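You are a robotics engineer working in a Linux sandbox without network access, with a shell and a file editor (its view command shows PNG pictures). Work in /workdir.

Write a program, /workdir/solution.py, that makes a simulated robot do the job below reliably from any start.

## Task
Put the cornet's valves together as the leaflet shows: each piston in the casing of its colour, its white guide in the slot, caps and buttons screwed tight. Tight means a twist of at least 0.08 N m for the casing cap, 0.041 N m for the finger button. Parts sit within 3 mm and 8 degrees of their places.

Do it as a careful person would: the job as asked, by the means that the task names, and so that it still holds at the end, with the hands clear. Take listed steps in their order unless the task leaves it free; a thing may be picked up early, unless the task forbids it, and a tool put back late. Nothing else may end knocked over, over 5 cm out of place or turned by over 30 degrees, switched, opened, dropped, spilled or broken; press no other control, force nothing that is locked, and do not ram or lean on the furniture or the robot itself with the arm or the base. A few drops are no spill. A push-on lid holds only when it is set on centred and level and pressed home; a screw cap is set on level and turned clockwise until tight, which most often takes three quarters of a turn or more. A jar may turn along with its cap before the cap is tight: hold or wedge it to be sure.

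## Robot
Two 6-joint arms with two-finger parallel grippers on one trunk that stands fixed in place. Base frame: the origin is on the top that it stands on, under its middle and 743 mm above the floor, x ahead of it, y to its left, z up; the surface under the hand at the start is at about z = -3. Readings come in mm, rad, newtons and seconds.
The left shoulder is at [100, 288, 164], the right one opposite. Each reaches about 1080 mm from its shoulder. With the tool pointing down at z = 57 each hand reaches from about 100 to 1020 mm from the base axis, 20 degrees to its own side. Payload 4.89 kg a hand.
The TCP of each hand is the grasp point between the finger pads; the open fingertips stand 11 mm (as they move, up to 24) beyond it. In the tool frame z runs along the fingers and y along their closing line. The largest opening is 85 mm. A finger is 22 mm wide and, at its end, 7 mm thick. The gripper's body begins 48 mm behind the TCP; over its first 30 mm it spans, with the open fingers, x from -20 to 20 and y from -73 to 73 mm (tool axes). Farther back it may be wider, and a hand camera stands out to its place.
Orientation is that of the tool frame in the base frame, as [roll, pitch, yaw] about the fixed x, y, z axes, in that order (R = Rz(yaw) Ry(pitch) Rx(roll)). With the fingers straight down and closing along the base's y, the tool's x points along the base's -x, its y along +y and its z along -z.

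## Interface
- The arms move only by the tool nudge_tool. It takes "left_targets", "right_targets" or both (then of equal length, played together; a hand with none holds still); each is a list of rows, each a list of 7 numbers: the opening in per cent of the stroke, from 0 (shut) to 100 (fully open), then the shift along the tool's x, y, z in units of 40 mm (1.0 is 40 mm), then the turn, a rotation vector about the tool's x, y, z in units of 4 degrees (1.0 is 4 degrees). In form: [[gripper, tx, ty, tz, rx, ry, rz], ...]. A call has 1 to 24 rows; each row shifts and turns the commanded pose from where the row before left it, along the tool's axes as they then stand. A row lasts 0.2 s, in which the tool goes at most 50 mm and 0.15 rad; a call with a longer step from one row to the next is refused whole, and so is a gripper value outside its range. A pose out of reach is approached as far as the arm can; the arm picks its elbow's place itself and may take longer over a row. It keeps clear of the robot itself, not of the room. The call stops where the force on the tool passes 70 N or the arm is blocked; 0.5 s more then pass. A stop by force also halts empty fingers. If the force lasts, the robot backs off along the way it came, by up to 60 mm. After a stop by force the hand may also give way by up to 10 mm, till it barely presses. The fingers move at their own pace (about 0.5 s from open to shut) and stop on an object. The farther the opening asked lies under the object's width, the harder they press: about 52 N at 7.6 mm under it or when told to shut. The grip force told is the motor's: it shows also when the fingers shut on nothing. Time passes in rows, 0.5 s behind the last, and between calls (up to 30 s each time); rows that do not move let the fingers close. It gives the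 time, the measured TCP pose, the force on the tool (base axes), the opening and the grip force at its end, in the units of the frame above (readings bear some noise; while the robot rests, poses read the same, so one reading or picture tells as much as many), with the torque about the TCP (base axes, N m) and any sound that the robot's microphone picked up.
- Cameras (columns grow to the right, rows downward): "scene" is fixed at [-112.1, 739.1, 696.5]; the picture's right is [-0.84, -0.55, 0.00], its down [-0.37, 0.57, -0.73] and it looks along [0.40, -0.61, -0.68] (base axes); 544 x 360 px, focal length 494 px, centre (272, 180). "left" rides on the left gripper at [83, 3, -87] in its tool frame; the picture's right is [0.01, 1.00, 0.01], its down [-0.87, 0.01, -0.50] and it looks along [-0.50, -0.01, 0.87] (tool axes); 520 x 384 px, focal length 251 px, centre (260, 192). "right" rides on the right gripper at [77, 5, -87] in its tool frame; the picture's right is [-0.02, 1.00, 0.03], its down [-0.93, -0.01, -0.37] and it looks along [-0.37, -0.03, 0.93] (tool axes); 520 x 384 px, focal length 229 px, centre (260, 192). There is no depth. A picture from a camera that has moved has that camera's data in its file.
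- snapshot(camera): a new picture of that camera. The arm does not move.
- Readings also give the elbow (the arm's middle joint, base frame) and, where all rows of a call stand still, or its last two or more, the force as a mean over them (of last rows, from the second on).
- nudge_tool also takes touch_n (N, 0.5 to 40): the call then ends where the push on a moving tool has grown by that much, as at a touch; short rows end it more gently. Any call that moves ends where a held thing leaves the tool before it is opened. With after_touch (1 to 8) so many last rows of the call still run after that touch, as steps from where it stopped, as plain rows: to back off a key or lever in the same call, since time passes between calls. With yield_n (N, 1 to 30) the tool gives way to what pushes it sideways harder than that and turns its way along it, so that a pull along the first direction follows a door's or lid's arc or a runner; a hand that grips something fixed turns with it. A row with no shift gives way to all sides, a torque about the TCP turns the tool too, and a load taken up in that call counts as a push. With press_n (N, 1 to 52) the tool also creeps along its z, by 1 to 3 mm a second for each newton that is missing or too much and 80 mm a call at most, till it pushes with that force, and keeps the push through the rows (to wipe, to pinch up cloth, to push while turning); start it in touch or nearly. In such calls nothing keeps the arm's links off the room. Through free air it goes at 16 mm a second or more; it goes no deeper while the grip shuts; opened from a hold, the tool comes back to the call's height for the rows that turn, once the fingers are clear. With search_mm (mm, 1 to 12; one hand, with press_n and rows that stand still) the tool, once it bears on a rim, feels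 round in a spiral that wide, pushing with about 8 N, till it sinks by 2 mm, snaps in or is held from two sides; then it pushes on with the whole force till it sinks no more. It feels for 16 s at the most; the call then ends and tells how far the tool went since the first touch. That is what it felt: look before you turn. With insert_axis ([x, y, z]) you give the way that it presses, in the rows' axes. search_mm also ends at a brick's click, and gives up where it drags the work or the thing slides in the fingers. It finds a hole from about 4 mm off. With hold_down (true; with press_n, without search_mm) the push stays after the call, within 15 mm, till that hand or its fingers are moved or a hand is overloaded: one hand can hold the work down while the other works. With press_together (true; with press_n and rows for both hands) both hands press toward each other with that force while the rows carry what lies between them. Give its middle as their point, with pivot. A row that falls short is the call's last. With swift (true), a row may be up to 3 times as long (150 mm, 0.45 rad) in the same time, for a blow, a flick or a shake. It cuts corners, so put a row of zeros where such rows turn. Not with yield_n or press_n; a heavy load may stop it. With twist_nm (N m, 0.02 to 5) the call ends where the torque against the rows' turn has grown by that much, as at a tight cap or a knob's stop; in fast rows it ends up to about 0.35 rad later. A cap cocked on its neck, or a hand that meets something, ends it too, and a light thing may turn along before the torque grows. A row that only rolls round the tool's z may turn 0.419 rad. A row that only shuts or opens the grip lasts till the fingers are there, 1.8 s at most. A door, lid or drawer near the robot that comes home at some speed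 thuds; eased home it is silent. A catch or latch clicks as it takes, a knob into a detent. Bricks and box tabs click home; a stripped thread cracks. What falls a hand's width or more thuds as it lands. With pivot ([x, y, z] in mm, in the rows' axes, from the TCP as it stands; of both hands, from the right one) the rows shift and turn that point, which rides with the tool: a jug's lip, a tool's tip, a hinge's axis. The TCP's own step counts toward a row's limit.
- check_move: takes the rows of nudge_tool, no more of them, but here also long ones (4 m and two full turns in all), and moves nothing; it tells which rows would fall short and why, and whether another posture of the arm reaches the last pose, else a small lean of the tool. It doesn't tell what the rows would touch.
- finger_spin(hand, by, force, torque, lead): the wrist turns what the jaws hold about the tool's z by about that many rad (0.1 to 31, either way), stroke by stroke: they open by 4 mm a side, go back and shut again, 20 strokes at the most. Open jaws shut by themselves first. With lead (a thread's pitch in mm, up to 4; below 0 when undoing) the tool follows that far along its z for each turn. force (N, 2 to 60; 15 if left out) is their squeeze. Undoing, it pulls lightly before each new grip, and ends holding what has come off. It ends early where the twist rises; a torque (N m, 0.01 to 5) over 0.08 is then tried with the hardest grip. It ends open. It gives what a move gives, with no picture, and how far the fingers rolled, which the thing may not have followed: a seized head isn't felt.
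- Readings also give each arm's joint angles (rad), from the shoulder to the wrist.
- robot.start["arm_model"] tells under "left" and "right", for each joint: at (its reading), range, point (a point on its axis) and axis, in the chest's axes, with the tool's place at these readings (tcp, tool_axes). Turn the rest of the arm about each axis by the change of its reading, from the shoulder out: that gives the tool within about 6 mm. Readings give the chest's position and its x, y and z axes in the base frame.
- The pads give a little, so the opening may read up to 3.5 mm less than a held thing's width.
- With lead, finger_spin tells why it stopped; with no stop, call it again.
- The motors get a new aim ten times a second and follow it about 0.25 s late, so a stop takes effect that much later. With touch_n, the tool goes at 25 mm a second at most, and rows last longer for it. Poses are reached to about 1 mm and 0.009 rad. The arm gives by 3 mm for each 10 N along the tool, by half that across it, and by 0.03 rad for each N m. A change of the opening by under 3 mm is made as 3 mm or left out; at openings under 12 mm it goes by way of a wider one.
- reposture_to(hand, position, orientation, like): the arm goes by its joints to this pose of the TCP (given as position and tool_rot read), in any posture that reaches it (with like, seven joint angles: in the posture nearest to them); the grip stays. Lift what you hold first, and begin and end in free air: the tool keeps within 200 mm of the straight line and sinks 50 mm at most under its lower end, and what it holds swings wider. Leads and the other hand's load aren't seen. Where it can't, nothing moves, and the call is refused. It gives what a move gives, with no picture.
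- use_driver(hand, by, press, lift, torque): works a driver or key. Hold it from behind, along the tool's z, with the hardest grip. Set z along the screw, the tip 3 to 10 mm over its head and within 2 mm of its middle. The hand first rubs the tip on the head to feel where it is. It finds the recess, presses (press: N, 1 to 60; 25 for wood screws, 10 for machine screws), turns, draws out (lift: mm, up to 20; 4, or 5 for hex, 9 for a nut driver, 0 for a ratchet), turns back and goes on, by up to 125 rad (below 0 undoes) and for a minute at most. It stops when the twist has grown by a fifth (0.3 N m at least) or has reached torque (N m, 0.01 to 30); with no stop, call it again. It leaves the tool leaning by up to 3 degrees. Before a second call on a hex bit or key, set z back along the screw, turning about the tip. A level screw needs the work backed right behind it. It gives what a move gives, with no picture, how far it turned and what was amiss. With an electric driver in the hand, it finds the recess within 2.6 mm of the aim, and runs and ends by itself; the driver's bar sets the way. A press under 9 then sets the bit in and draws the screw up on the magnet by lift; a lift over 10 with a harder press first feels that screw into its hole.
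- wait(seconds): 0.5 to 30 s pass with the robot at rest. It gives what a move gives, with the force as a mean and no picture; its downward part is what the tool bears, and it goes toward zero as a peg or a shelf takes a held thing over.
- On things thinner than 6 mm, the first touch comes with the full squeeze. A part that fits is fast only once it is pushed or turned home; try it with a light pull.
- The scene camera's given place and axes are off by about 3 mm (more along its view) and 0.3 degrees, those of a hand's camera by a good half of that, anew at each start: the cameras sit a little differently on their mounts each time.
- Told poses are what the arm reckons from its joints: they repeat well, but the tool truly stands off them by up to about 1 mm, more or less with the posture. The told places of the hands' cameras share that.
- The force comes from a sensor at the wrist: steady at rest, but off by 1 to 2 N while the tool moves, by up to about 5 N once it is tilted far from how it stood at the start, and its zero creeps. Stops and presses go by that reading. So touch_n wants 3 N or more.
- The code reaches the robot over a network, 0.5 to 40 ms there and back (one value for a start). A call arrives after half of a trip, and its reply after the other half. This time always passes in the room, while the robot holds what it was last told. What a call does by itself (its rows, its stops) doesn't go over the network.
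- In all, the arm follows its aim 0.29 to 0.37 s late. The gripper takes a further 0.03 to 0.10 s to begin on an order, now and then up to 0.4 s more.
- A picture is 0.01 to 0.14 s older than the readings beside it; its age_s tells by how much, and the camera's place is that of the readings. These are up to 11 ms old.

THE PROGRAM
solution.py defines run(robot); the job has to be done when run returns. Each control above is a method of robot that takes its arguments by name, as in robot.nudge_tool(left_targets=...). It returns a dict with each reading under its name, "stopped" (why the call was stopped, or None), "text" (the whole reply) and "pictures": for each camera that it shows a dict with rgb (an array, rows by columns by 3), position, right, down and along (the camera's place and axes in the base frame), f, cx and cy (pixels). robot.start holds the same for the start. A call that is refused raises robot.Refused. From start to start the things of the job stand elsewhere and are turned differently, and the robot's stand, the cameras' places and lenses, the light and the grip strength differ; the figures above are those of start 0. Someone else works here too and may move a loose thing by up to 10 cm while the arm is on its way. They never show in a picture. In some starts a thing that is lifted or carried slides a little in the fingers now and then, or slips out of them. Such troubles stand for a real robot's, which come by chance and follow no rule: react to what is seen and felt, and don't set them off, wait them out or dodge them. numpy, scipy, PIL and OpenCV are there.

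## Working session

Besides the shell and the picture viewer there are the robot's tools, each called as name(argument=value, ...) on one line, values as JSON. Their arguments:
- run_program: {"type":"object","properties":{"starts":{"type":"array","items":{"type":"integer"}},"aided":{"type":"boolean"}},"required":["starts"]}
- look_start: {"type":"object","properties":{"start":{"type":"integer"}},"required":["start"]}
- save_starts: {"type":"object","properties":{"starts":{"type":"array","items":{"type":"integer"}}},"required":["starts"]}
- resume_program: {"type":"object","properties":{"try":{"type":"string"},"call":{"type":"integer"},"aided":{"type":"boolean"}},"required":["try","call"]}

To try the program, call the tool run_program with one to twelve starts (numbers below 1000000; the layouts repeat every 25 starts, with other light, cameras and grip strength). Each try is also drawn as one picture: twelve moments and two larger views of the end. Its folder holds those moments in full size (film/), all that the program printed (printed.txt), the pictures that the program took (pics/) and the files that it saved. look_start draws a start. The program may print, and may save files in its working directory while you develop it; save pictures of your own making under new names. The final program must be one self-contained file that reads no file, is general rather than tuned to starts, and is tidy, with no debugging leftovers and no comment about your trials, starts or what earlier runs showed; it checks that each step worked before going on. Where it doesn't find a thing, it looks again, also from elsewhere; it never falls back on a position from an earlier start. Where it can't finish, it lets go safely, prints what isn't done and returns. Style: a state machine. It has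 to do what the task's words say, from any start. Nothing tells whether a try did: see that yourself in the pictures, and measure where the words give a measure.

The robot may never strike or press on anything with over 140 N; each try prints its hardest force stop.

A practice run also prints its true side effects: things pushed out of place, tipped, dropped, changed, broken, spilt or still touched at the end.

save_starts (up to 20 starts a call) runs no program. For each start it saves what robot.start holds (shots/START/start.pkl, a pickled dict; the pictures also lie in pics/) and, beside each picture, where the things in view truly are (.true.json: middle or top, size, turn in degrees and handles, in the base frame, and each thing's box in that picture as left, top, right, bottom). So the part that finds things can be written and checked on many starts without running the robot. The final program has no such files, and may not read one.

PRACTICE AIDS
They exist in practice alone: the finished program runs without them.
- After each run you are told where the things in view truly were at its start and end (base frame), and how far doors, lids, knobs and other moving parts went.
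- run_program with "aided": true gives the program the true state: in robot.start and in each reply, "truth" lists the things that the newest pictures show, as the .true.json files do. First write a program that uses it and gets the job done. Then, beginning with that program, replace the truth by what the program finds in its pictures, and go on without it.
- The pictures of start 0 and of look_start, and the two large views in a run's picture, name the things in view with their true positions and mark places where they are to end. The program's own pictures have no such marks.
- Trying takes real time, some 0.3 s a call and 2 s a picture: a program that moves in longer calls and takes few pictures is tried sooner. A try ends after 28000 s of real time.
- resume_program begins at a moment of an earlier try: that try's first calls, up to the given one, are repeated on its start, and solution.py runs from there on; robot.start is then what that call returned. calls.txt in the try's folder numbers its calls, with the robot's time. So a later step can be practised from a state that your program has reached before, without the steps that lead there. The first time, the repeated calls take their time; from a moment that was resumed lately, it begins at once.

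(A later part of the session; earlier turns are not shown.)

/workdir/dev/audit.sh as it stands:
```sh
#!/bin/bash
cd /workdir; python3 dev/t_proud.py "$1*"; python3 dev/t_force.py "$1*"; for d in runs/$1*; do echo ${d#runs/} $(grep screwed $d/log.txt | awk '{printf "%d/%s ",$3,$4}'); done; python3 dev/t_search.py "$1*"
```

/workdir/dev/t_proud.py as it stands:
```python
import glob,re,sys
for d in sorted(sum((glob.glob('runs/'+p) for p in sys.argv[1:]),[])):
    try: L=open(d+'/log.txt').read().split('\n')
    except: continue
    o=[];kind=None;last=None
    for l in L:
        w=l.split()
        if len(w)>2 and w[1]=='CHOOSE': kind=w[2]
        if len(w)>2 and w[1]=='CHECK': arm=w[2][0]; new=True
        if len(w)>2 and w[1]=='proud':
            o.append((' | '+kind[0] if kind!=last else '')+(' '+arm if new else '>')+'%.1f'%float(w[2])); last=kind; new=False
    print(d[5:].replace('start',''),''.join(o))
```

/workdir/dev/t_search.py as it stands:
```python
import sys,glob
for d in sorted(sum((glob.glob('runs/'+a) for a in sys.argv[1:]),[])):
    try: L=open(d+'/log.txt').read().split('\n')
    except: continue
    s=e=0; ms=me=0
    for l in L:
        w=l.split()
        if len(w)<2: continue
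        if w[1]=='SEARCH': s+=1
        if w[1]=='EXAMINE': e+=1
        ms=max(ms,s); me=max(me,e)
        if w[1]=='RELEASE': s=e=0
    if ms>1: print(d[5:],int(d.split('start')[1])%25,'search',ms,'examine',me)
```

run_program(starts=[126,127,128,129,130,131,132,133,134], aided=true)

```text
start 126: the program ran to its end; ended at 2049 s after 1032 calls; force stops 0; side effects: none; picture: runs/059_start126/film.png
truly, at the start (base frame, mm): valve spring middle [171.0, 16.0, 13.0], turned -179.0 degrees; red piston middle [319.0, 298.0, 57.0], turned -59.0 degrees; valve spring middle [347.0, -32.0, 13.0], turned -81.0 degrees; green piston middle [260.0, 303.0, 57.0], turned -144.0 degrees; valve spring middle [141.0, -39.0, 13.0], turned -102.0 degrees; blue piston middle [379.0, 293.0, 57.0], turned -74.0 degrees; casing cap middle [195.0, -252.0, 7.0], turned -129.0 degrees; finger button middle [255.0, -251.0, 10.0], turned 33.0 degrees; casing cap middle [269.0, -392.0, -1.0], turned 178.0 degrees; finger button middle [245.0, -301.0, 10.0], turned -29.0 degrees; casing cap middle [150.0, -127.0, -1.0], turned 86.0 degrees; finger button middle [421.0, -281.0, 2.0], turned 77.0 degrees; leaflet middle [542.0, 27.0, 127.0], turned -99.0 degrees
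truly, at the end (base frame, mm): casing cap middle [253.0, -36.0, 138.0], turned 136.0 degrees; finger button middle [255.0, -8.0, 168.0], turned 27.0 degrees; casing cap middle [257.0, 21.0, 138.0], turned 98.0 degrees; finger button middle [253.0, -37.0, 168.0], turned 155.0 degrees; casing cap middle [255.0, -7.0, 138.0], turned 66.0 degrees; finger button middle [257.0, 21.0, 168.0], turned 84.0 degrees
Setback: the cap is not where it was seen.
The valves are put together.

start 127: the program ran to its end; ended at 2341 s after 1160 calls; force stops 0; side effects: none; picture: runs/059_start127/film.png
truly, at the start (base frame, mm): red piston middle [230.0, 252.0, 58.0], turned -50.0 degrees; valve spring middle [291.0, -43.0, 17.0], turned 111.0 degrees; green piston middle [285.0, 258.0, 58.0], turned -135.0 degrees; valve spring middle [327.0, 83.0, 17.0], turned 172.0 degrees; blue piston middle [176.0, 248.0, 58.0], turned -65.0 degrees; casing cap middle [88.0, -69.0, 4.0], turned -60.0 degrees; casing cap middle [487.0, -402.0, 4.0], turned 127.0 degrees; finger button middle [373.0, -427.0, 7.0], turned 82.0 degrees; casing cap middle [380.0, 53.0, 4.0], turned -71.0 degrees; leaflet middle [529.0, 37.0, 132.0], turned -87.0 degrees
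truly, at the end (base frame, mm): casing cap middle [218.0, -84.0, 133.0], turned 124.0 degrees; finger button middle [218.0, -85.0, 161.0], turned 114.0 degrees; casing cap middle [216.0, -58.0, 133.0], turned 41.0 degrees; finger button middle [214.0, -31.0, 161.0], turned -88.0 degrees; casing cap middle [214.0, -31.0, 133.0], turned 82.0 degrees; finger button middle [216.0, -58.0, 161.0], turned 22.0 degrees
Setback: the piston has slid in the fingers.
Setback: the cap is not where it was seen.
The valves are put together.

start 128: the program ran to its end; ended at 2024 s after 1081 calls; force stops 0; side effects: none; picture: runs/059_start128/film.png
truly, at the start (base frame, mm): red piston middle [259.0, 393.0, 59.0], turned -60.0 degrees; green piston middle [200.0, 399.0, 59.0], turned -145.0 degrees; blue piston middle [318.0, 389.0, 59.0], turned -75.0 degrees; leaflet middle [437.0, -8.0, 129.0], turned -91.0 degrees
truly, at the end (base frame, mm): casing cap middle [192.0, 60.0, 138.0], turned -42.0 degrees; finger button middle [196.0, 117.0, 167.0], turned 20.0 degrees; casing cap middle [196.0, 117.0, 138.0], turned 18.0 degrees; finger button middle [194.0, 88.0, 167.0], turned 119.0 degrees; casing cap middle [194.0, 88.0, 138.0], turned 137.0 degrees; finger button middle [192.0, 60.0, 167.0], turned -154.0 degrees
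The valves are put together.

start 129: the program ran to its end; ended at 2379 s after 1199 calls; force stops 0; side effects: none; picture: runs/059_start129/film.png
truly, at the start (base frame, mm): valve spring middle [322.0, 151.0, 16.0], turned 126.0 degrees; red piston middle [205.0, 342.0, 56.0], turned -53.0 degrees; green piston middle [259.0, 344.0, 56.0], turned -138.0 degrees; valve spring middle [140.0, 3.0, 16.0], turned -134.0 degrees; blue piston middle [314.0, 346.0, 56.0], turned -68.0 degrees; casing cap middle [345.0, -334.0, 3.0], turned -32.0 degrees; finger button middle [338.0, -115.0, 5.0], turned 113.0 degrees; casing cap middle [385.0, -146.0, 3.0], turned 58.0 degrees; casing cap middle [164.0, -157.0, 3.0], turned -98.0 degrees; finger button middle [375.0, -80.0, 5.0], turned -83.0 degrees; leaflet middle [531.0, 33.0, 131.0], turned -88.0 degrees
truly, at the end (base frame, mm): casing cap middle [232.0, 8.0, 130.0], turned 41.0 degrees; finger button middle [231.0, 35.0, 158.0], turned -13.0 degrees; casing cap middle [231.0, 35.0, 130.0], turned 27.0 degrees; finger button middle [231.0, 8.0, 158.0], turned -146.0 degrees; casing cap middle [230.0, 62.0, 130.0], turned -178.0 degrees; finger button middle [230.0, 62.0, 158.0], turned -28.0 degrees
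Setback: the cap is not where it was seen.
The valves are put together.

start 130: the program ran to its end; ended at 2127 s after 1066 calls; force stops 0; side effects: none; picture: runs/059_start130/film.png
truly, at the start (base frame, mm): valve spring middle [335.0, 426.0, 11.0], turned -67.0 degrees; red piston middle [279.0, 307.0, 54.0], turned -52.0 degrees; green piston middle [220.0, 305.0, 54.0], turned -137.0 degrees; valve spring middle [283.0, 263.0, 19.0], turned -63.0 degrees; blue piston middle [338.0, 310.0, 54.0], turned -67.0 degrees; casing cap middle [124.0, -97.0, -3.0], turned -121.0 degrees; finger button middle [432.0, -207.0, -1.0], turned -150.0 degrees; casing cap middle [230.0, -339.0, 5.0], turned -77.0 degrees; finger button middle [439.0, -362.0, -1.0], turned 47.0 degrees; casing cap middle [347.0, -218.0, 2.0], turned -66.0 degrees; finger button middle [332.0, -104.0, -1.0], turned -74.0 degrees; leaflet middle [564.0, 125.0, 124.0], turned -84.0 degrees
truly, at the end (base frame, mm): casing cap middle [252.0, 25.0, 134.0], turned -27.0 degrees; finger button middle [252.0, 25.0, 164.0], turned -46.0 degrees; casing cap middle [255.0, -33.0, 134.0], turned 17.0 degrees; finger button middle [253.0, -4.0, 164.0], turned 112.0 degrees; casing cap middle [253.0, -4.0, 134.0], turned 144.0 degrees; finger button middle [255.0, -33.0, 164.0], turned -122.0 degrees
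The valves are put together.

start 131: the program ran to its end; ended at 2142 s after 1086 calls; force stops 0; side effects: none; picture: runs/059_start131/film.png
truly, at the start (base frame, mm): valve spring middle [331.0, 147.0, 8.0], turned -114.0 degrees; red piston middle [235.0, 356.0, 47.0], turned -60.0 degrees; valve spring middle [372.0, 429.0, 8.0], turned -121.0 degrees; green piston middle [340.0, 348.0, 47.0], turned -145.0 degrees; valve spring middle [392.0, 35.0, 8.0], turned 61.0 degrees; blue piston middle [288.0, 352.0, 47.0], turned -75.0 degrees; casing cap middle [374.0, -93.0, -5.0], turned 56.0 degrees; finger button middle [331.0, -90.0, -3.0], turned -142.0 degrees; finger button middle [165.0, -139.0, -3.0], turned -83.0 degrees; casing cap middle [305.0, -37.0, -5.0], turned -29.0 degrees; leaflet middle [547.0, -19.0, 123.0], turned -103.0 degrees
truly, at the end (base frame, mm): casing cap middle [223.0, 76.0, 118.0], turned 26.0 degrees; finger button middle [223.0, 75.0, 145.0], turned -34.0 degrees; casing cap middle [220.0, 50.0, 118.0], turned -126.0 degrees; finger button middle [220.0, 50.0, 145.0], turned 133.0 degrees; casing cap middle [218.0, 24.0, 118.0], turned -106.0 degrees; finger button middle [218.0, 24.0, 145.0], turned 165.0 degrees
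The valves are put together.

start 132: the program ran to its end; ended at 2352 s after 1285 calls; force stops 0; side effects: none; picture: runs/059_start132/film.png
truly, at the start (base frame, mm): valve spring middle [480.0, 222.0, 12.0], turned -178.0 degrees; red piston middle [204.0, 366.0, 52.0], turned -53.0 degrees; valve spring middle [384.0, 14.0, 12.0], turned 80.0 degrees; green piston middle [310.0, 371.0, 52.0], turned -138.0 degrees; valve spring middle [41.0, 221.0, 12.0], turned 14.0 degrees; blue piston middle [258.0, 368.0, 52.0], turned -68.0 degrees; casing cap middle [268.0, -386.0, 0.0], turned -176.0 degrees; finger button middle [379.0, -47.0, 2.0], turned -72.0 degrees; casing cap middle [298.0, -264.0, 8.0], turned -50.0 degrees; finger button middle [245.0, -220.0, 10.0], turned 18.0 degrees; casing cap middle [391.0, -123.0, 0.0], turned 156.0 degrees; finger button middle [154.0, -277.0, 2.0], turned -163.0 degrees; leaflet middle [558.0, -21.0, 128.0], turned -92.0 degrees
truly, at the end (base frame, mm): casing cap middle [230.0, 34.0, 124.0], turned 58.0 degrees; finger button middle [229.0, 60.0, 151.0], turned 175.0 degrees; casing cap middle [228.0, 86.0, 124.0], turned -41.0 degrees; finger button middle [229.0, 34.0, 151.0], turned 23.0 degrees; casing cap middle [229.0, 60.0, 124.0], turned 135.0 degrees; finger button middle [228.0, 86.0, 151.0], turned 17.0 degrees
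Setback: the cap is not where it was seen.
The valves are put together.

start 133: the program ran to its end; ended at 1950 s after 1059 calls; force stops 0; side effects: none; picture: runs/059_start133/film.png
truly, at the start (base frame, mm): valve spring middle [319.0, -20.0, 7.0], turned 88.0 degrees; red piston middle [236.0, 265.0, 45.0], turned -50.0 degrees; valve spring middle [305.0, 113.0, 7.0], turned -111.0 degrees; green piston middle [287.0, 271.0, 45.0], turned -135.0 degrees; valve spring middle [479.0, 228.0, 7.0], turned -56.0 degrees; blue piston middle [185.0, 260.0, 45.0], turned -65.0 degrees; casing cap middle [267.0, -307.0, 3.0], turned 77.0 degrees; finger button middle [400.0, -435.0, -3.0], turned -53.0 degrees; casing cap middle [53.0, -133.0, -5.0], turned 99.0 degrees; finger button middle [214.0, -316.0, 5.0], turned -61.0 degrees; casing cap middle [106.0, -43.0, -5.0], turned 0.0 degrees; finger button middle [136.0, -175.0, -3.0], turned 157.0 degrees; leaflet middle [505.0, -32.0, 123.0], turned -93.0 degrees
truly, at the end (base frame, mm): casing cap middle [226.0, -43.0, 115.0], turned -138.0 degrees; finger button middle [224.0, -18.0, 141.0], turned -22.0 degrees; casing cap middle [229.0, -68.0, 115.0], turned 33.0 degrees; finger button middle [226.0, -43.0, 141.0], turned -97.0 degrees; casing cap middle [224.0, -18.0, 115.0], turned -126.0 degrees; finger button middle [229.0, -68.0, 141.0], turned 14.0 degrees
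The valves are put together.

start 134: the program ran to its end; ended at 2238 s after 1120 calls; force stops 0; side effects: none; picture: runs/059_start134/film.png
truly, at the start (base frame, mm): valve spring middle [347.0, 114.0, 11.0], turned -169.0 degrees; red piston middle [311.0, 362.0, 50.0], turned -55.0 degrees; valve spring middle [370.0, 443.0, 11.0], turned -166.0 degrees; green piston middle [257.0, 363.0, 50.0], turned -140.0 degrees; blue piston middle [204.0, 362.0, 50.0], turned -70.0 degrees; finger button middle [380.0, -116.0, 0.0], turned -93.0 degrees; casing cap middle [81.0, -63.0, -2.0], turned 122.0 degrees; leaflet middle [487.0, 133.0, 126.0], turned -89.0 degrees
truly, at the end (base frame, mm): casing cap middle [220.0, 55.0, 123.0], turned 91.0 degrees; finger button middle [220.0, 55.0, 150.0], turned 31.0 degrees; casing cap middle [220.0, 29.0, 123.0], turned 35.0 degrees; finger button middle [220.0, 81.0, 150.0], turned 20.0 degrees; casing cap middle [220.0, 81.0, 123.0], turned 17.0 degrees; finger button middle [220.0, 28.0, 150.0], turned -84.0 degrees
The valves are put together.
```

```bash
cd /workdir; dev/audit.sh 059; cat dev/t_force.py; for d in runs/059*; do echo $d $(awk '/INSERT/{if(n)printf "%d ",c; c=0;n=1} /sinks False/{c++} END{print c}' $d/log.txt); done
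```

```text
059_126  | p l-1.0 l-0.9 l-0.9 | c l-0.7 l-0.6 r-0.8 | b r-2.6 l-2.2 r-2.5
059_127  | p l-1.2 l-1.1 l-1.1 | c l-1.0 r-0.9 r-0.9 | b l-2.2 r-2.2 l-2.2
059_128  | p r-1.0 r-0.9 r-1.1 | c r-0.6 l-0.8 l-0.7 | b r-2.2 l-2.2 r-2.3
059_129  | p r-0.7 l-0.9 l-1.1 | c l-0.9 r-0.6 r-0.5 | b r-1.7 l-2.2 r-1.9
059_130  | p l-0.8 l-0.8 l-0.7 | c r-0.9 l-0.6 r-1.0 | b r-2.3 r-2.4 r-2.5
059_131  | p r0.4>-1.0 l1.3>-1.1 l1.0>-0.9 | c r-1.1 r-1.0 r-1.0 | b r-2.1 r-2.2 l-2.2
059_132  | p r-1.3 l-1.0 l-1.1 | c r-1.4 l-0.7 r-1.2 | b l-2.0 r-2.5 r-2.2
059_133  | p l-1.1 l-1.0 l-1.1 | c r-0.8 r-1.0 l-1.0 | b r-1.9 l-2.1 l-2.2
059_134  | p r-1.0 l-0.8 l-0.8 | c r-0.8 r-0.6 l-0.6 | b r-2.0 l-1.9 l-1.9
059_start126 758/0.28 758/0.35 771/0.31 745/0.21 748/0.12 755/0.12
059_start127 836/0.64 839/0.53 874/0.26 844/0.14 827/0.24 841/0.17
059_start128 587/0.25 598/0.31 607/0.28 587/0.16 590/0.12 593/0.14
059_start129 796/0.19 793/0.19 808/0.20 787/0.12 794/0.10 800/0.13
059_start130 614/0.33 618/0.32 619/0.33 628/0.12 626/0.16 623/0.12
059_start131 829/0.23 821/0.26 840/0.26 829/0.18 822/0.12 836/0.21
059_start132 822/0.29 823/0.34 817/0.23 783/0.17 718/0.15 789/0.19
059_start133 789/0.20 799/0.19 818/0.43 784/0.12 780/0.12 741/0.14
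059_start134 774/0.21 773/0.20 778/0.70 760/0.18 766/0.14 771/0.12
import re,glob,sys,numpy as np
for d in sorted(sum((glob.glob('runs/'+p) for p in sys.argv[1:]),[])):
    st={}
    for l in open(d+'/log.txt'):
        w=l.split()
        if len(w)>2 and w[1].isupper() and w[2] in('left','right') and w[1]!='DISAGREE': st[int(w[0])]=w[1]
    ks=sorted(st); o=[]
    for l in open(d+'/raw.txt'):
        m=re.match(r'(\d+) (\{.*?\}) (\[.*?\]) (\[.*?\]) (\[.*?\]) (\[.*?\]) (\S+) (.*)',l); n=int(m[1]); F=np.linalg.norm(eval(m[5])); s=st[max(k for k in ks if k<n)]
        if F>(28 if s in('INSERT','TIGHTEN','CHECK') else 10): o.append('%d %s %.0f'%(n,s,F))
    if o: print(d[5:],'; '.join(o[:14]))
runs/059_start126 0 1 0 0 0 0 0 0 0 0 0 0
runs/059_start127 0 0 0 0 0 0 0 0 7 0 0 0
runs/059_start128 0 0 0 0 0 0 0 0 0 0 0 0
runs/059_start129 0 0 0 0 0 0 5 0 0 0 0 0
runs/059_start130 0 0 0 0 0 0 0 0 0 0 0 0
runs/059_start131 0 0 0 0 0 0 1 0 0 0 0 0
runs/059_start132 0 0 0 0 0 0 1 0 0 0 0 0
runs/059_start133 0 0 0 0 0 0 0 0 7 0 0 0
runs/059_start134 0 0 0 0 0 0 3 0 0 0 0 0
```

```bash
cd /workdir && diff -r dev/src dev/src_058 && cat dev/src/*.py > solution.py && python3 -m py_compile solution.py && (python3 -m pyflakes solution.py; true) && wc -l solution.py && md5sum solution.py && echo "-- leftovers:" && grep -n -i "truth\|pickle\|open(\|debug\|trial\|start [0-9]\|run [0-9]\|TODO" solution.py; echo "-- prints:"; grep -n "print(" solution.py; sed -n 1,30p solution.py
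```

```text
2270 solution.py
6861d89814fcfe16f7ff48e5c3ae1c30  solution.py
-- leftovers:
-- prints:
748:def match_print(views, leaflet):
799:        matches = match_print(views, leaflet)
1960:                print(f"Setback: {setback}.")
2192:        print(f"The {self.valve.colour} valve's {self.kind.name} is tight at {twist:.2f} N m.")
2263:            print("Not done: the cornet's valves were not found.")
2265:            print(f"Not done: {', '.join(missing)}." if missing else "The valves are put together.")
"""Puts the three valves of a cornet together: springs, pistons, caps, finger buttons.

Lengths are in mm and in the base frame. Measures of the cornet and its parts are nominal; they are
multiplied by the size factor that is measured on the cornet. The state machine is at the end.
"""
import collections
import contextlib
import enum
import functools
import itertools
import math
from dataclasses import dataclass, field, replace

import cv2
import numpy as np
from scipy import ndimage
from scipy.optimize import least_squares
from scipy.sparse.csgraph import dijkstra
from scipy.spatial.transform import Rotation

# ---------------------------------------------------------------------------------------- geometry

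EX, EY, UP = np.eye(3)
POINTING_DOWN = np.diag([-1.0, 1.0, -1.0])


def norm(v):
    return np.sqrt(np.einsum("...i,...i", v, v))
python3.13: No module named pyflakes
```

run_program(starts=[135,136,137,138,139,140,141,142,143])

```text
start 135: the program ran to its end; ended at 2104 s after 1072 calls; force stops 0; side effects: none; picture: runs/060_start135/film.png
truly, at the start (base frame, mm): valve spring middle [112.0, 44.0, 11.0], turned -94.0 degrees; red piston middle [310.0, 292.0, 54.0], turned -52.0 degrees; green piston middle [251.0, 290.0, 54.0], turned -137.0 degrees; valve spring middle [123.0, 165.0, 11.0], turned 141.0 degrees; blue piston middle [193.0, 286.0, 54.0], turned -67.0 degrees; casing cap middle [271.0, -310.0, 5.0], turned -47.0 degrees; finger button middle [307.0, -392.0, -1.0], turned -55.0 degrees; casing cap middle [530.0, -334.0, -3.0], turned -144.0 degrees; finger button middle [349.0, -249.0, 7.0], turned -75.0 degrees; casing cap middle [281.0, -420.0, -3.0], turned -68.0 degrees; finger button middle [318.0, -35.0, -1.0], turned 27.0 degrees; leaflet middle [516.0, 18.0, 124.0], turned -93.0 degrees
truly, at the end (base frame, mm): casing cap middle [227.0, 7.0, 133.0], turned 44.0 degrees; finger button middle [227.0, 7.0, 163.0], turned -163.0 degrees; casing cap middle [230.0, -50.0, 133.0], turned -159.0 degrees; finger button middle [228.0, -22.0, 163.0], turned 24.0 degrees; casing cap middle [228.0, -22.0, 133.0], turned -144.0 degrees; finger button middle [230.0, -50.0, 163.0], turned -173.0 degrees
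Setback: the piston has slid in the fingers.
The red valve's cap is tight at 0.19 N m.
The blue valve's cap is tight at 0.39 N m.
The green valve's cap is tight at 0.24 N m.
The red valve's button is tight at 0.12 N m.
The blue valve's button is tight at 0.13 N m.
The green valve's button is tight at 0.15 N m.
The valves are put together.

start 136: the program ran to its end; ended at 2163 s after 1125 calls; force stops 0; side effects: none; picture: runs/060_start136/film.png
truly, at the start (base frame, mm): red piston middle [222.0, 353.0, 61.0], turned -61.0 degrees; green piston middle [338.0, 341.0, 61.0], turned -146.0 degrees; valve spring middle [362.0, 41.0, 18.0], turned -94.0 degrees; blue piston middle [280.0, 347.0, 61.0], turned -76.0 degrees; casing cap middle [350.0, -292.0, 4.0], turned -93.0 degrees; casing cap middle [6.0, -215.0, 4.0], turned 49.0 degrees; leaflet middle [503.0, 14.0, 131.0], turned -101.0 degrees
truly, at the end (base frame, mm): casing cap middle [208.0, 72.0, 140.0], turned 106.0 degrees; finger button middle [208.0, 72.0, 170.0], turned 106.0 degrees; casing cap middle [202.0, 15.0, 140.0], turned 145.0 degrees; finger button middle [202.0, 15.0, 170.0], turned -63.0 degrees; casing cap middle [205.0, 44.0, 140.0], turned 134.0 degrees; finger button middle [205.0, 44.0, 170.0], turned -67.0 degrees
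Setback: the left arm was stopped on its way: stopped in row 5 (left hand): the held thing left the tool; the commanded pose is now the measured one.
The red valve's cap is tight at 0.44 N m.
The blue valve's cap is tight at 0.25 N m.
The green valve's cap is tight at 0.28 N m.
The red valve's button is tight at 0.12 N m.
The blue valve's button is tight at 0.12 N m.
Setback: the button is not where it was seen.
The green valve's button is tight at 0.13 N m.
The valves are put together.

start 137: the program ran to its end; ended at 2176 s after 1128 calls; force stops 0; side effects: none; picture: runs/060_start137/film.png
truly, at the start (base frame, mm): valve spring middle [384.0, 113.0, 11.0], turned -9.0 degrees; red piston middle [183.0, 286.0, 53.0], turned -51.0 degrees; valve spring middle [343.0, 142.0, 11.0], turned -39.0 degrees; green piston middle [239.0, 291.0, 53.0], turned -136.0 degrees; valve spring middle [364.0, -104.0, 11.0], turned 155.0 degrees; blue piston middle [296.0, 294.0, 53.0], turned -66.0 degrees; casing cap middle [379.0, -194.0, -2.0], turned 12.0 degrees; finger button middle [307.0, -325.0, 8.0], turned -154.0 degrees; finger button middle [156.0, -235.0, 0.0], turned -168.0 degrees; finger button middle [319.0, -420.0, 0.0], turned -43.0 degrees; leaflet middle [551.0, -24.0, 126.0], turned -76.0 degrees
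truly, at the end (base frame, mm): casing cap middle [222.0, -48.0, 130.0], turned -43.0 degrees; finger button middle [222.0, -48.0, 159.0], turned -149.0 degrees; casing cap middle [219.0, 8.0, 130.0], turned 109.0 degrees; finger button middle [220.0, -20.0, 159.0], turned 50.0 degrees; casing cap middle [220.0, -20.0, 130.0], turned 67.0 degrees; finger button middle [219.0, 7.0, 159.0], turned -148.0 degrees
The red valve's cap is tight at 0.21 N m.
The blue valve's cap is tight at 0.26 N m.
The green valve's cap is tight at 0.21 N m.
The red valve's button is tight at 0.14 N m.
The blue valve's button is tight at 0.12 N m.
The green valve's button is tight at 0.12 N m.
The valves are put together.

start 138: the program ran to its end; ended at 2206 s after 1138 calls; force stops 0; side effects: none; picture: runs/060_start138/film.png
truly, at the start (base frame, mm): valve spring middle [115.0, 66.0, 11.0], turned -85.0 degrees; red piston middle [358.0, 342.0, 51.0], turned -58.0 degrees; green piston middle [302.0, 346.0, 51.0], turned -143.0 degrees; blue piston middle [248.0, 348.0, 51.0], turned -73.0 degrees; casing cap middle [198.0, -266.0, 6.0], turned 70.0 degrees; finger button middle [160.0, 58.0, 0.0], turned 101.0 degrees; casing cap middle [386.0, -180.0, -2.0], turned -9.0 degrees; finger button middle [163.0, -40.0, 0.0], turned -14.0 degrees; casing cap middle [103.0, -113.0, -2.0], turned 104.0 degrees; finger button middle [137.0, -266.0, 0.0], turned 58.0 degrees; leaflet middle [560.0, 144.0, 125.0], turned -87.0 degrees
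truly, at the end (base frame, mm): casing cap middle [246.0, 13.0, 126.0], turned -32.0 degrees; finger button middle [249.0, 66.0, 154.0], turned -53.0 degrees; casing cap middle [247.0, 40.0, 126.0], turned 43.0 degrees; finger button middle [246.0, 13.0, 154.0], turned -5.0 degrees; casing cap middle [249.0, 67.0, 126.0], turned 63.0 degrees; finger button middle [247.0, 40.0, 154.0], turned -63.0 degrees
The red valve's cap is tight at 0.21 N m.
The blue valve's cap is tight at 0.28 N m.
Setback: the cap is not where it was seen.
The green valve's cap is tight at 0.23 N m.
The red valve's button is tight at 0.16 N m.
The blue valve's button is tight at 0.16 N m.
The green valve's button is tight at 0.10 N m.
The valves are put together.

start 139: the program ran to its end; ended at 2006 s after 1045 calls; force stops 0; side effects: none; picture: runs/060_start139/film.png
truly, at the start (base frame, mm): valve spring middle [386.0, 157.0, 10.0], turned 163.0 degrees; red piston middle [250.0, 283.0, 50.0], turned -52.0 degrees; valve spring middle [130.0, 26.0, 10.0], turned -167.0 degrees; green piston middle [304.0, 288.0, 50.0], turned -137.0 degrees; valve spring middle [330.0, 55.0, 10.0], turned 28.0 degrees; blue piston middle [196.0, 280.0, 50.0], turned -67.0 degrees; casing cap middle [345.0, -47.0, -3.0], turned -33.0 degrees; finger button middle [174.0, -262.0, 0.0], turned -76.0 degrees; casing cap middle [314.0, -237.0, 2.0], turned -95.0 degrees; casing cap middle [404.0, -8.0, -3.0], turned -124.0 degrees; finger button middle [362.0, -275.0, 7.0], turned 20.0 degrees; leaflet middle [574.0, -6.0, 125.0], turned -83.0 degrees
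truly, at the end (base frame, mm): casing cap middle [228.0, 1.0, 123.0], turned -118.0 degrees; finger button middle [230.0, -26.0, 150.0], turned 169.0 degrees; casing cap middle [230.0, -25.0, 123.0], turned 118.0 degrees; finger button middle [228.0, 1.0, 150.0], turned 74.0 degrees; casing cap middle [231.0, -52.0, 123.0], turned -89.0 degrees; finger button middle [231.0, -52.0, 150.0], turned 51.0 degrees
The red valve's cap is tight at 0.36 N m.
The blue valve's cap is tight at 0.22 N m.
The green valve's cap is tight at 0.36 N m.
The red valve's button is tight at 0.13 N m.
The blue valve's button is tight at 0.14 N m.
The green valve's button is tight at 0.19 N m.
The valves are put together.

start 140: the program ran to its end; ended at 2055 s after 1111 calls; force stops 0; side effects: none; picture: runs/060_start140/film.png
truly, at the start (base frame, mm): valve spring middle [361.0, 33.0, 7.0], turned -90.0 degrees; red piston middle [201.0, 260.0, 45.0], turned -50.0 degrees; valve spring middle [404.0, 340.0, 7.0], turned 118.0 degrees; green piston middle [251.0, 265.0, 45.0], turned -135.0 degrees; valve spring middle [106.0, -30.0, 7.0], turned -120.0 degrees; blue piston middle [303.0, 269.0, 45.0], turned -65.0 degrees; casing cap middle [439.0, -74.0, -5.0], turned -117.0 degrees; finger button middle [353.0, -271.0, 5.0], turned 16.0 degrees; casing cap middle [144.0, -121.0, -5.0], turned -89.0 degrees; finger button middle [172.0, -286.0, -3.0], turned -9.0 degrees; casing cap middle [387.0, -173.0, -5.0], turned 172.0 degrees; finger button middle [165.0, -148.0, -3.0], turned -170.0 degrees; leaflet middle [579.0, -29.0, 123.0], turned -88.0 degrees
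truly, at the end (base frame, mm): casing cap middle [239.0, -43.0, 114.0], turned 59.0 degrees; finger button middle [241.0, -68.0, 140.0], turned 141.0 degrees; casing cap middle [237.0, -18.0, 114.0], turned 147.0 degrees; finger button middle [237.0, -19.0, 140.0], turned 11.0 degrees; casing cap middle [241.0, -68.0, 114.0], turned 108.0 degrees; finger button middle [239.0, -43.0, 140.0], turned -77.0 degrees
Setback: the piston has slid in the fingers.
The red valve's cap is tight at 0.21 N m.
The blue valve's cap is tight at 0.19 N m.
The green valve's cap is tight at 0.20 N m.
The red valve's button is tight at 0.12 N m.
The blue valve's button is tight at 0.13 N m.
The green valve's button is tight at 0.11 N m.
The valves are put together.

start 141: the program ran to its end; ended at 1846 s after 939 calls; force stops 0; side effects: none; picture: runs/060_start141/film.png
truly, at the start (base frame, mm): valve spring middle [328.0, -40.0, 18.0], turned -84.0 degrees; red piston middle [250.0, 250.0, 60.0], turned -61.0 degrees; green piston middle [306.0, 245.0, 60.0], turned -146.0 degrees; blue piston middle [363.0, 238.0, 60.0], turned -76.0 degrees; casing cap middle [358.0, -106.0, 5.0], turned 1.0 degrees; casing cap middle [385.0, -236.0, 5.0], turned 107.0 degrees; finger button middle [190.0, -337.0, 15.0], turned 124.0 degrees; casing cap middle [390.0, -16.0, 5.0], turned 112.0 degrees; finger button middle [146.0, -231.0, 7.0], turned 16.0 degrees; leaflet middle [566.0, -63.0, 132.0], turned -97.0 degrees
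truly, at the end (base frame, mm): casing cap middle [232.0, -86.0, 137.0], turned 107.0 degrees; finger button middle [238.0, -31.0, 165.0], turned -28.0 degrees; casing cap middle [238.0, -31.0, 137.0], turned -146.0 degrees; finger button middle [232.0, -86.0, 165.0], turned -74.0 degrees; casing cap middle [235.0, -58.0, 137.0], turned -125.0 degrees; finger button middle [235.0, -59.0, 165.0], turned 153.0 degrees
The red valve's cap is tight at 0.36 N m.
The blue valve's cap is tight at 0.32 N m.
The green valve's cap is tight at 0.36 N m.
The red valve's button is tight at 0.14 N m.
The blue valve's button is tight at 0.21 N m.
The green valve's button is tight at 0.16 N m.
The valves are put together.

start 142: the program ran to its end; ended at 2008 s after 1009 calls; force stops 0; side effects: none; picture: runs/060_start142/film.png
truly, at the start (base frame, mm): 
truly, at the end (base frame, mm): casing cap middle [248.0, -28.0, 142.0], turned 142.0 degrees; finger button middle [251.0, -57.0, 172.0], turned 172.0 degrees; casing cap middle [251.0, -56.0, 142.0], turned -62.0 degrees; finger button middle [248.0, -28.0, 172.0], turned 129.0 degrees; casing cap middle [245.0, 1.0, 142.0], turned -3.0 degrees; finger button middle [245.0, 1.0, 172.0], turned 29.0 degrees
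The red valve's cap is tight at 0.28 N m.
The blue valve's cap is tight at 0.22 N m.
The green valve's cap is tight at 0.19 N m.
The red valve's button is tight at 0.12 N m.
The blue valve's button is tight at 0.13 N m.
The green valve's button is tight at 0.15 N m.
The valves are put together.

start 143: the program ran to its end; ended at 1794 s after 947 calls; force stops 0; side effects: none; picture: runs/060_start143/film.png
truly, at the start (base frame, mm): red piston middle [312.0, 279.0, 50.0], turned -59.0 degrees; valve spring middle [480.0, 314.0, 10.0], turned -177.0 degrees; green piston middle [367.0, 277.0, 50.0], turned -144.0 degrees; valve spring middle [404.0, 136.0, 10.0], turned -122.0 degrees; blue piston middle [257.0, 283.0, 50.0], turned -74.0 degrees; casing cap middle [560.0, -308.0, -3.0], turned 6.0 degrees; casing cap middle [368.0, -450.0, -3.0], turned -44.0 degrees; leaflet middle [535.0, -5.0, 124.0], turned -95.0 degrees
truly, at the end (base frame, mm): red piston middle [253.0, 2.0, 104.0], turned -99.0 degrees; green piston middle [251.0, -25.0, 104.0], turned -99.0 degrees; blue piston middle [249.0, -51.0, 104.0], turned -98.0 degrees; casing cap middle [252.0, -25.0, 125.0], turned 59.0 degrees; finger button middle [252.0, -25.0, 152.0], turned -8.0 degrees; casing cap middle [254.0, 2.0, 125.0], turned -178.0 degrees; finger button middle [250.0, -51.0, 152.0], turned 171.0 degrees; casing cap middle [250.0, -51.0, 125.0], turned 177.0 degrees; finger button middle [254.0, 2.0, 152.0], turned -119.0 degrees
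The red valve's cap is tight at 0.19 N m.
The blue valve's cap is tight at 0.20 N m.
The green valve's cap is tight at 0.27 N m.
The red valve's button is tight at 0.13 N m.
The blue valve's button is tight at 0.12 N m.
The green valve's button is tight at 0.12 N m.
The valves are put together.
```

```bash
cd /workdir && md5sum solution.py
```

```text
6861d89814fcfe16f7ff48e5c3ae1c30  solution.py
```

run_program(starts=[144,145,147,148,149,150,152,153,171])

```text
start 144: the program ran to its end; ended at 1965 s after 969 calls; force stops 0; side effects: none; picture: runs/061_start144/film.png
truly, at the start (base frame, mm): red piston middle [314.0, 254.0, 56.0], turned -56.0 degrees; green piston middle [195.0, 256.0, 56.0], turned -141.0 degrees; blue piston middle [255.0, 254.0, 56.0], turned -71.0 degrees; casing cap middle [268.0, -329.0, 6.0], turned 164.0 degrees; casing cap middle [359.0, -167.0, -2.0], turned -17.0 degrees; leaflet middle [535.0, -68.0, 125.0], turned -99.0 degrees
truly, at the end (base frame, mm): casing cap middle [211.0, -54.0, 136.0], turned -103.0 degrees; finger button middle [211.0, -26.0, 166.0], turned 131.0 degrees; casing cap middle [210.0, -83.0, 136.0], turned -120.0 degrees; finger button middle [210.0, -84.0, 166.0], turned 123.0 degrees; casing cap middle [211.0, -26.0, 136.0], turned -76.0 degrees; finger button middle [211.0, -54.0, 166.0], turned 149.0 degrees
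The red valve's cap is tight at 0.20 N m.
The blue valve's cap is tight at 0.19 N m.
The green valve's cap is tight at 0.26 N m.
The red valve's button is tight at 0.14 N m.
The blue valve's button is tight at 0.18 N m.
The green valve's button is tight at 0.18 N m.
The valves are put together.

start 145: the program ran to its end; ended at 1975 s after 1060 calls; force stops 0; side effects: none; picture: runs/061_start145/film.png
truly, at the start (base frame, mm): valve spring middle [411.0, 226.0, 7.0], turned -166.0 degrees; red piston middle [344.0, 329.0, 45.0], turned -61.0 degrees; valve spring middle [434.0, 342.0, 7.0], turned 51.0 degrees; green piston middle [292.0, 336.0, 45.0], turned -146.0 degrees; valve spring middle [429.0, 132.0, 7.0], turned 167.0 degrees; blue piston middle [242.0, 340.0, 45.0], turned -76.0 degrees; casing cap middle [129.0, 48.0, -5.0], turned -31.0 degrees; finger button middle [355.0, -201.0, -3.0], turned 56.0 degrees; casing cap middle [186.0, -192.0, 3.0], turned 27.0 degrees; finger button middle [137.0, -146.0, -3.0], turned -149.0 degrees; casing cap middle [410.0, -268.0, -5.0], turned 63.0 degrees; finger button middle [179.0, -312.0, 5.0], turned 151.0 degrees; leaflet middle [564.0, 12.0, 123.0], turned -93.0 degrees
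truly, at the end (base frame, mm): casing cap middle [224.0, 60.0, 115.0], turned -112.0 degrees; finger button middle [224.0, 59.0, 141.0], turned 119.0 degrees; casing cap middle [222.0, 35.0, 115.0], turned 51.0 degrees; finger button middle [222.0, 35.0, 141.0], turned -154.0 degrees; casing cap middle [219.0, 10.0, 115.0], turned 139.0 degrees; finger button middle [219.0, 10.0, 141.0], turned 50.0 degrees
The red valve's cap is tight at 0.20 N m.
Setback: the cap has left the fingers.
The blue valve's cap is tight at 0.21 N m.
The green valve's cap is tight at 0.19 N m.
The red valve's button is tight at 0.14 N m.
The blue valve's button is tight at 0.12 N m.
The green valve's button is tight at 0.12 N m.
The valves are put together.

start 147: the program ran to its end; ended at 1833 s after 938 calls; force stops 0; side effects: none; picture: runs/061_start147/film.png
truly, at the start (base frame, mm): valve spring middle [272.0, 140.0, 16.0], turned -49.0 degrees; red piston middle [248.0, 275.0, 58.0], turned -58.0 degrees; valve spring middle [324.0, 365.0, 16.0], turned -133.0 degrees; green piston middle [304.0, 273.0, 58.0], turned -143.0 degrees; valve spring middle [330.0, 96.0, 16.0], turned 119.0 degrees; blue piston middle [192.0, 278.0, 58.0], turned -73.0 degrees; casing cap middle [319.0, -268.0, 8.0], turned -167.0 degrees; finger button middle [361.0, -280.0, 5.0], turned -31.0 degrees; casing cap middle [304.0, 10.0, 3.0], turned 54.0 degrees; leaflet middle [479.0, 23.0, 131.0], turned -100.0 degrees
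truly, at the end (base frame, mm): casing cap middle [193.0, -31.0, 133.0], turned -1.0 degrees; finger button middle [192.0, -58.0, 162.0], turned 132.0 degrees; casing cap middle [192.0, -58.0, 133.0], turned 118.0 degrees; finger button middle [194.0, -4.0, 162.0], turned -167.0 degrees; casing cap middle [194.0, -3.0, 133.0], turned -148.0 degrees; finger button middle [193.0, -31.0, 162.0], turned -34.0 degrees
The red valve's cap is tight at 0.25 N m.
The blue valve's cap is tight at 0.33 N m.
The green valve's cap is tight at 0.22 N m.
The red valve's button is tight at 0.15 N m.
The blue valve's button is tight at 0.13 N m.
The green valve's button is tight at 0.15 N m.
The valves are put together.

start 148: the program ran to its end; ended at 1826 s after 976 calls; force stops 0; side effects: none; picture: runs/061_start148/film.png
truly, at the start (base frame, mm): valve spring middle [125.0, 92.0, 9.0], turned -103.0 degrees; red piston middle [372.0, 359.0, 50.0], turned -59.0 degrees; valve spring middle [163.0, 175.0, 9.0], turned 11.0 degrees; green piston middle [318.0, 364.0, 50.0], turned -144.0 degrees; valve spring middle [258.0, 458.0, 9.0], turned 48.0 degrees; blue piston middle [264.0, 367.0, 50.0], turned -74.0 degrees; casing cap middle [156.0, -142.0, -3.0], turned -143.0 degrees; casing cap middle [483.0, -311.0, -3.0], turned -90.0 degrees; casing cap middle [124.0, -3.0, -3.0], turned 163.0 degrees; finger button middle [358.0, 31.0, -1.0], turned -47.0 degrees; leaflet middle [556.0, 65.0, 124.0], turned -102.0 degrees
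truly, at the end (base frame, mm): casing cap middle [253.0, 34.0, 123.0], turned -59.0 degrees; finger button middle [258.0, 86.0, 150.0], turned -106.0 degrees; casing cap middle [256.0, 60.0, 123.0], turned 31.0 degrees; finger button middle [256.0, 60.0, 150.0], turned -66.0 degrees; casing cap middle [258.0, 86.0, 123.0], turned 150.0 degrees; finger button middle [253.0, 33.0, 150.0], turned 38.0 degrees
The red valve's cap is tight at 0.19 N m.
The blue valve's cap is tight at 0.20 N m.
The green valve's cap is tight at 0.23 N m.
The red valve's button is tight at 0.12 N m.
The blue valve's button is tight at 0.17 N m.
The green valve's button is tight at 0.12 N m.
The valves are put together.

start 149: the program ran to its end; ended at 2407 s after 1223 calls; force stops 0; side effects: none; picture: runs/061_start149/film.png
truly, at the start (base frame, mm): red piston middle [249.0, 343.0, 52.0], turned -54.0 degrees; green piston middle [194.0, 342.0, 52.0], turned -139.0 degrees; blue piston middle [304.0, 345.0, 52.0], turned -69.0 degrees; casing cap middle [418.0, -185.0, -2.0], turned -81.0 degrees; casing cap middle [398.0, -46.0, -2.0], turned 52.0 degrees; casing cap middle [188.0, -184.0, 3.0], turned 137.0 degrees; leaflet middle [556.0, 24.0, 126.0], turned -84.0 degrees
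truly, at the end (base frame, mm): casing cap middle [218.0, 8.0, 126.0], turned -72.0 degrees; finger button middle [217.0, 34.0, 154.0], turned 81.0 degrees; casing cap middle [217.0, 61.0, 126.0], turned 70.0 degrees; finger button middle [217.0, 61.0, 154.0], turned 31.0 degrees; casing cap middle [217.0, 35.0, 126.0], turned 42.0 degrees; finger button middle [218.0, 8.0, 154.0], turned -91.0 degrees
Setback: the piston has slid in the fingers.
The red valve's cap is tight at 0.43 N m.
The blue valve's cap is tight at 0.32 N m.
The green valve's cap is tight at 0.55 N m.
The red valve's button is tight at 0.17 N m.
The blue valve's button is tight at 0.22 N m.
The green valve's button is tight at 0.12 N m.
The valves are put together.

start 150: the program ran to its end; ended at 1946 s after 1005 calls; force stops 0; side effects: none; picture: runs/061_start150/film.png
truly, at the start (base frame, mm): valve spring middle [365.0, 354.0, 25.0], turned 161.0 degrees; red piston middle [270.0, 401.0, 61.0], turned -62.0 degrees; valve spring middle [381.0, 183.0, 17.0], turned -51.0 degrees; green piston middle [330.0, 396.0, 61.0], turned -147.0 degrees; valve spring middle [288.0, 321.0, 25.0], turned -89.0 degrees; blue piston middle [211.0, 408.0, 61.0], turned -77.0 degrees; casing cap middle [299.0, 188.0, 3.0], turned 28.0 degrees; finger button middle [345.0, -57.0, 5.0], turned 66.0 degrees; casing cap middle [345.0, 101.0, 3.0], turned -167.0 degrees; finger button middle [90.0, -99.0, 5.0], turned 62.0 degrees; casing cap middle [91.0, 96.0, 3.0], turned -67.0 degrees; finger button middle [168.0, -165.0, 13.0], turned 169.0 degrees; leaflet middle [510.0, 26.0, 130.0], turned -101.0 degrees
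truly, at the end (base frame, mm): casing cap middle [198.0, 128.0, 142.0], turned -165.0 degrees; finger button middle [198.0, 127.0, 172.0], turned -59.0 degrees; casing cap middle [192.0, 70.0, 142.0], turned 30.0 degrees; finger button middle [195.0, 98.0, 172.0], turned 46.0 degrees; casing cap middle [195.0, 99.0, 142.0], turned 100.0 degrees; finger button middle [192.0, 69.0, 172.0], turned -1.0 degrees
The red valve's cap is tight at 0.43 N m.
The blue valve's cap is tight at 0.43 N m.
The green valve's cap is tight at 0.26 N m.
The red valve's button is tight at 0.17 N m.
The blue valve's button is tight at 0.14 N m.
The green valve's button is tight at 0.22 N m.
The valves are put together.

start 152: the program ran to its end; ended at 2104 s after 1063 calls; force stops 0; side effects: none; picture: runs/061_start152/film.png
truly, at the start (base frame, mm): red piston middle [230.0, 252.0, 58.0], turned -50.0 degrees; green piston middle [285.0, 258.0, 58.0], turned -135.0 degrees; valve spring middle [327.0, 83.0, 17.0], turned 172.0 degrees; blue piston middle [176.0, 248.0, 58.0], turned -65.0 degrees; finger button middle [318.0, -346.0, 15.0], turned -76.0 degrees; casing cap middle [487.0, -402.0, 4.0], turned 127.0 degrees; finger button middle [373.0, -427.0, 7.0], turned 82.0 degrees; casing cap middle [380.0, 53.0, 4.0], turned -71.0 degrees; leaflet middle [529.0, 37.0, 132.0], turned -87.0 degrees; pick tin middle [743.0, 578.0, 28.0], turned 20.0 degrees; earplug case middle [861.0, 423.0, 9.0], turned 137.0 degrees; pitchpipe middle [814.0, 528.0, 9.0], turned -173.0 degrees
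truly, at the end (base frame, mm): casing cap middle [218.0, -84.0, 133.0], turned 124.0 degrees; finger button middle [218.0, -85.0, 161.0], turned 116.0 degrees; casing cap middle [216.0, -58.0, 133.0], turned 85.0 degrees; finger button middle [214.0, -31.0, 161.0], turned -88.0 degrees; casing cap middle [214.0, -31.0, 133.0], turned 82.0 degrees; finger button middle [216.0, -58.0, 161.0], turned 161.0 degrees
The red valve's cap is tight at 0.44 N m.
The blue valve's cap is tight at 0.19 N m.
The green valve's cap is tight at 0.19 N m.
The red valve's button is tight at 0.14 N m.
The blue valve's button is tight at 0.13 N m.
The green valve's button is tight at 0.14 N m.
The valves are put together.

start 153: the program ran to its end; ended at 2088 s after 1096 calls; force stops 0; side effects: none; picture: runs/061_start153/film.png
truly, at the start (base frame, mm): red piston middle [259.0, 393.0, 59.0], turned -60.0 degrees; blue piston middle [318.0, 389.0, 59.0], turned -75.0 degrees; casing cap middle [164.0, -335.0, 2.0], turned -86.0 degrees; finger button middle [69.0, -146.0, 4.0], turned -90.0 degrees; casing cap middle [196.0, -193.0, 10.0], turned -98.0 degrees; casing cap middle [60.0, -246.0, 2.0], turned 66.0 degrees; leaflet middle [437.0, -8.0, 129.0], turned -91.0 degrees; earplug case middle [832.0, 476.0, 6.0], turned -142.0 degrees
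truly, at the end (base frame, mm): casing cap middle [192.0, 60.0, 138.0], turned -104.0 degrees; finger button middle [196.0, 117.0, 167.0], turned 20.0 degrees; casing cap middle [196.0, 117.0, 138.0], turned 17.0 degrees; finger button middle [194.0, 88.0, 167.0], turned -149.0 degrees; casing cap middle [194.0, 88.0, 138.0], turned 137.0 degrees; finger button middle [192.0, 60.0, 167.0], turned 51.0 degrees
The red valve's cap is tight at 0.23 N m.
The blue valve's cap is tight at 0.20 N m.
The green valve's cap is tight at 0.23 N m.
The red valve's button is tight at 0.18 N m.
The blue valve's button is tight at 0.19 N m.
The green valve's button is tight at 0.20 N m.
The valves are put together.

start 171: the program ran to its end; ended at 2121 s after 1084 calls; force stops 0; side effects: none; picture: runs/061_start171/film.png
truly, at the start (base frame, mm): valve spring middle [200.0, 325.0, 19.0], turned -171.0 degrees; red piston middle [208.0, 290.0, 53.0], turned -53.0 degrees; valve spring middle [383.0, 57.0, 11.0], turned -158.0 degrees; green piston middle [263.0, 293.0, 53.0], turned -138.0 degrees; valve spring middle [225.0, 370.0, 11.0], turned -116.0 degrees; blue piston middle [320.0, 294.0, 53.0], turned -68.0 degrees; casing cap middle [445.0, -264.0, -2.0], turned 95.0 degrees; casing cap middle [331.0, 35.0, -2.0], turned -5.0 degrees; leaflet middle [525.0, 109.0, 126.0], turned -89.0 degrees
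truly, at the end (base frame, mm): casing cap middle [235.0, -44.0, 128.0], turned 131.0 degrees; finger button middle [234.0, -17.0, 156.0], turned 37.0 degrees; casing cap middle [233.0, 11.0, 128.0], turned -121.0 degrees; finger button middle [234.0, 10.0, 156.0], turned 103.0 degrees; casing cap middle [234.0, -17.0, 128.0], turned 119.0 degrees; finger button middle [235.0, -44.0, 156.0], turned 36.0 degrees
The red valve's cap is tight at 0.28 N m.
The blue valve's cap is tight at 0.20 N m.
The green valve's cap is tight at 0.19 N m.
The red valve's button is tight at 0.12 N m.
The blue valve's button is tight at 0.15 N m.
The green valve's button is tight at 0.12 N m.
The valves are put together.
```

```bash
cd /workdir && md5sum solution.py; grep -H "Setback\|Not done" runs/06[01]_*/printed.txt | cut -c1-150; ls runs/061_start145/film | tail -4; python3 - <<'E'
import glob,cv2,numpy as np
T=[]
for d in sorted(glob.glob('/workdir/runs/06[01]_*')):
    im=cv2.imread(d+'/film.png')[400:600,960:1280].copy()
    cv2.putText(im,d.split('start')[1],(12,190),0,.7,(0,255,255),2); T.append(im)
cv2.imwrite('/workdir/dev/ends.png',np.vstack([np.hstack(T[i:i+6]) for i in(0,6,12)]))
E
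```

```text
6861d89814fcfe16f7ff48e5c3ae1c30  solution.py
runs/060_start135/printed.txt:Setback: the piston has slid in the fingers.
runs/060_start136/printed.txt:Setback: the left arm was stopped on its way: stopped in row 5 (left hand): the held thing left the tool; the commanded 
runs/060_start136/printed.txt:Setback: the button is not where it was seen.
runs/060_start138/printed.txt:Setback: the cap is not where it was seen.
runs/060_start140/printed.txt:Setback: the piston has slid in the fingers.
runs/061_start145/printed.txt:Setback: the cap has left the fingers.
runs/061_start149/printed.txt:Setback: the piston has slid in the fingers.
08_1122s.png
09_1310s.png
10_1615s.png
11_1975s.png
```

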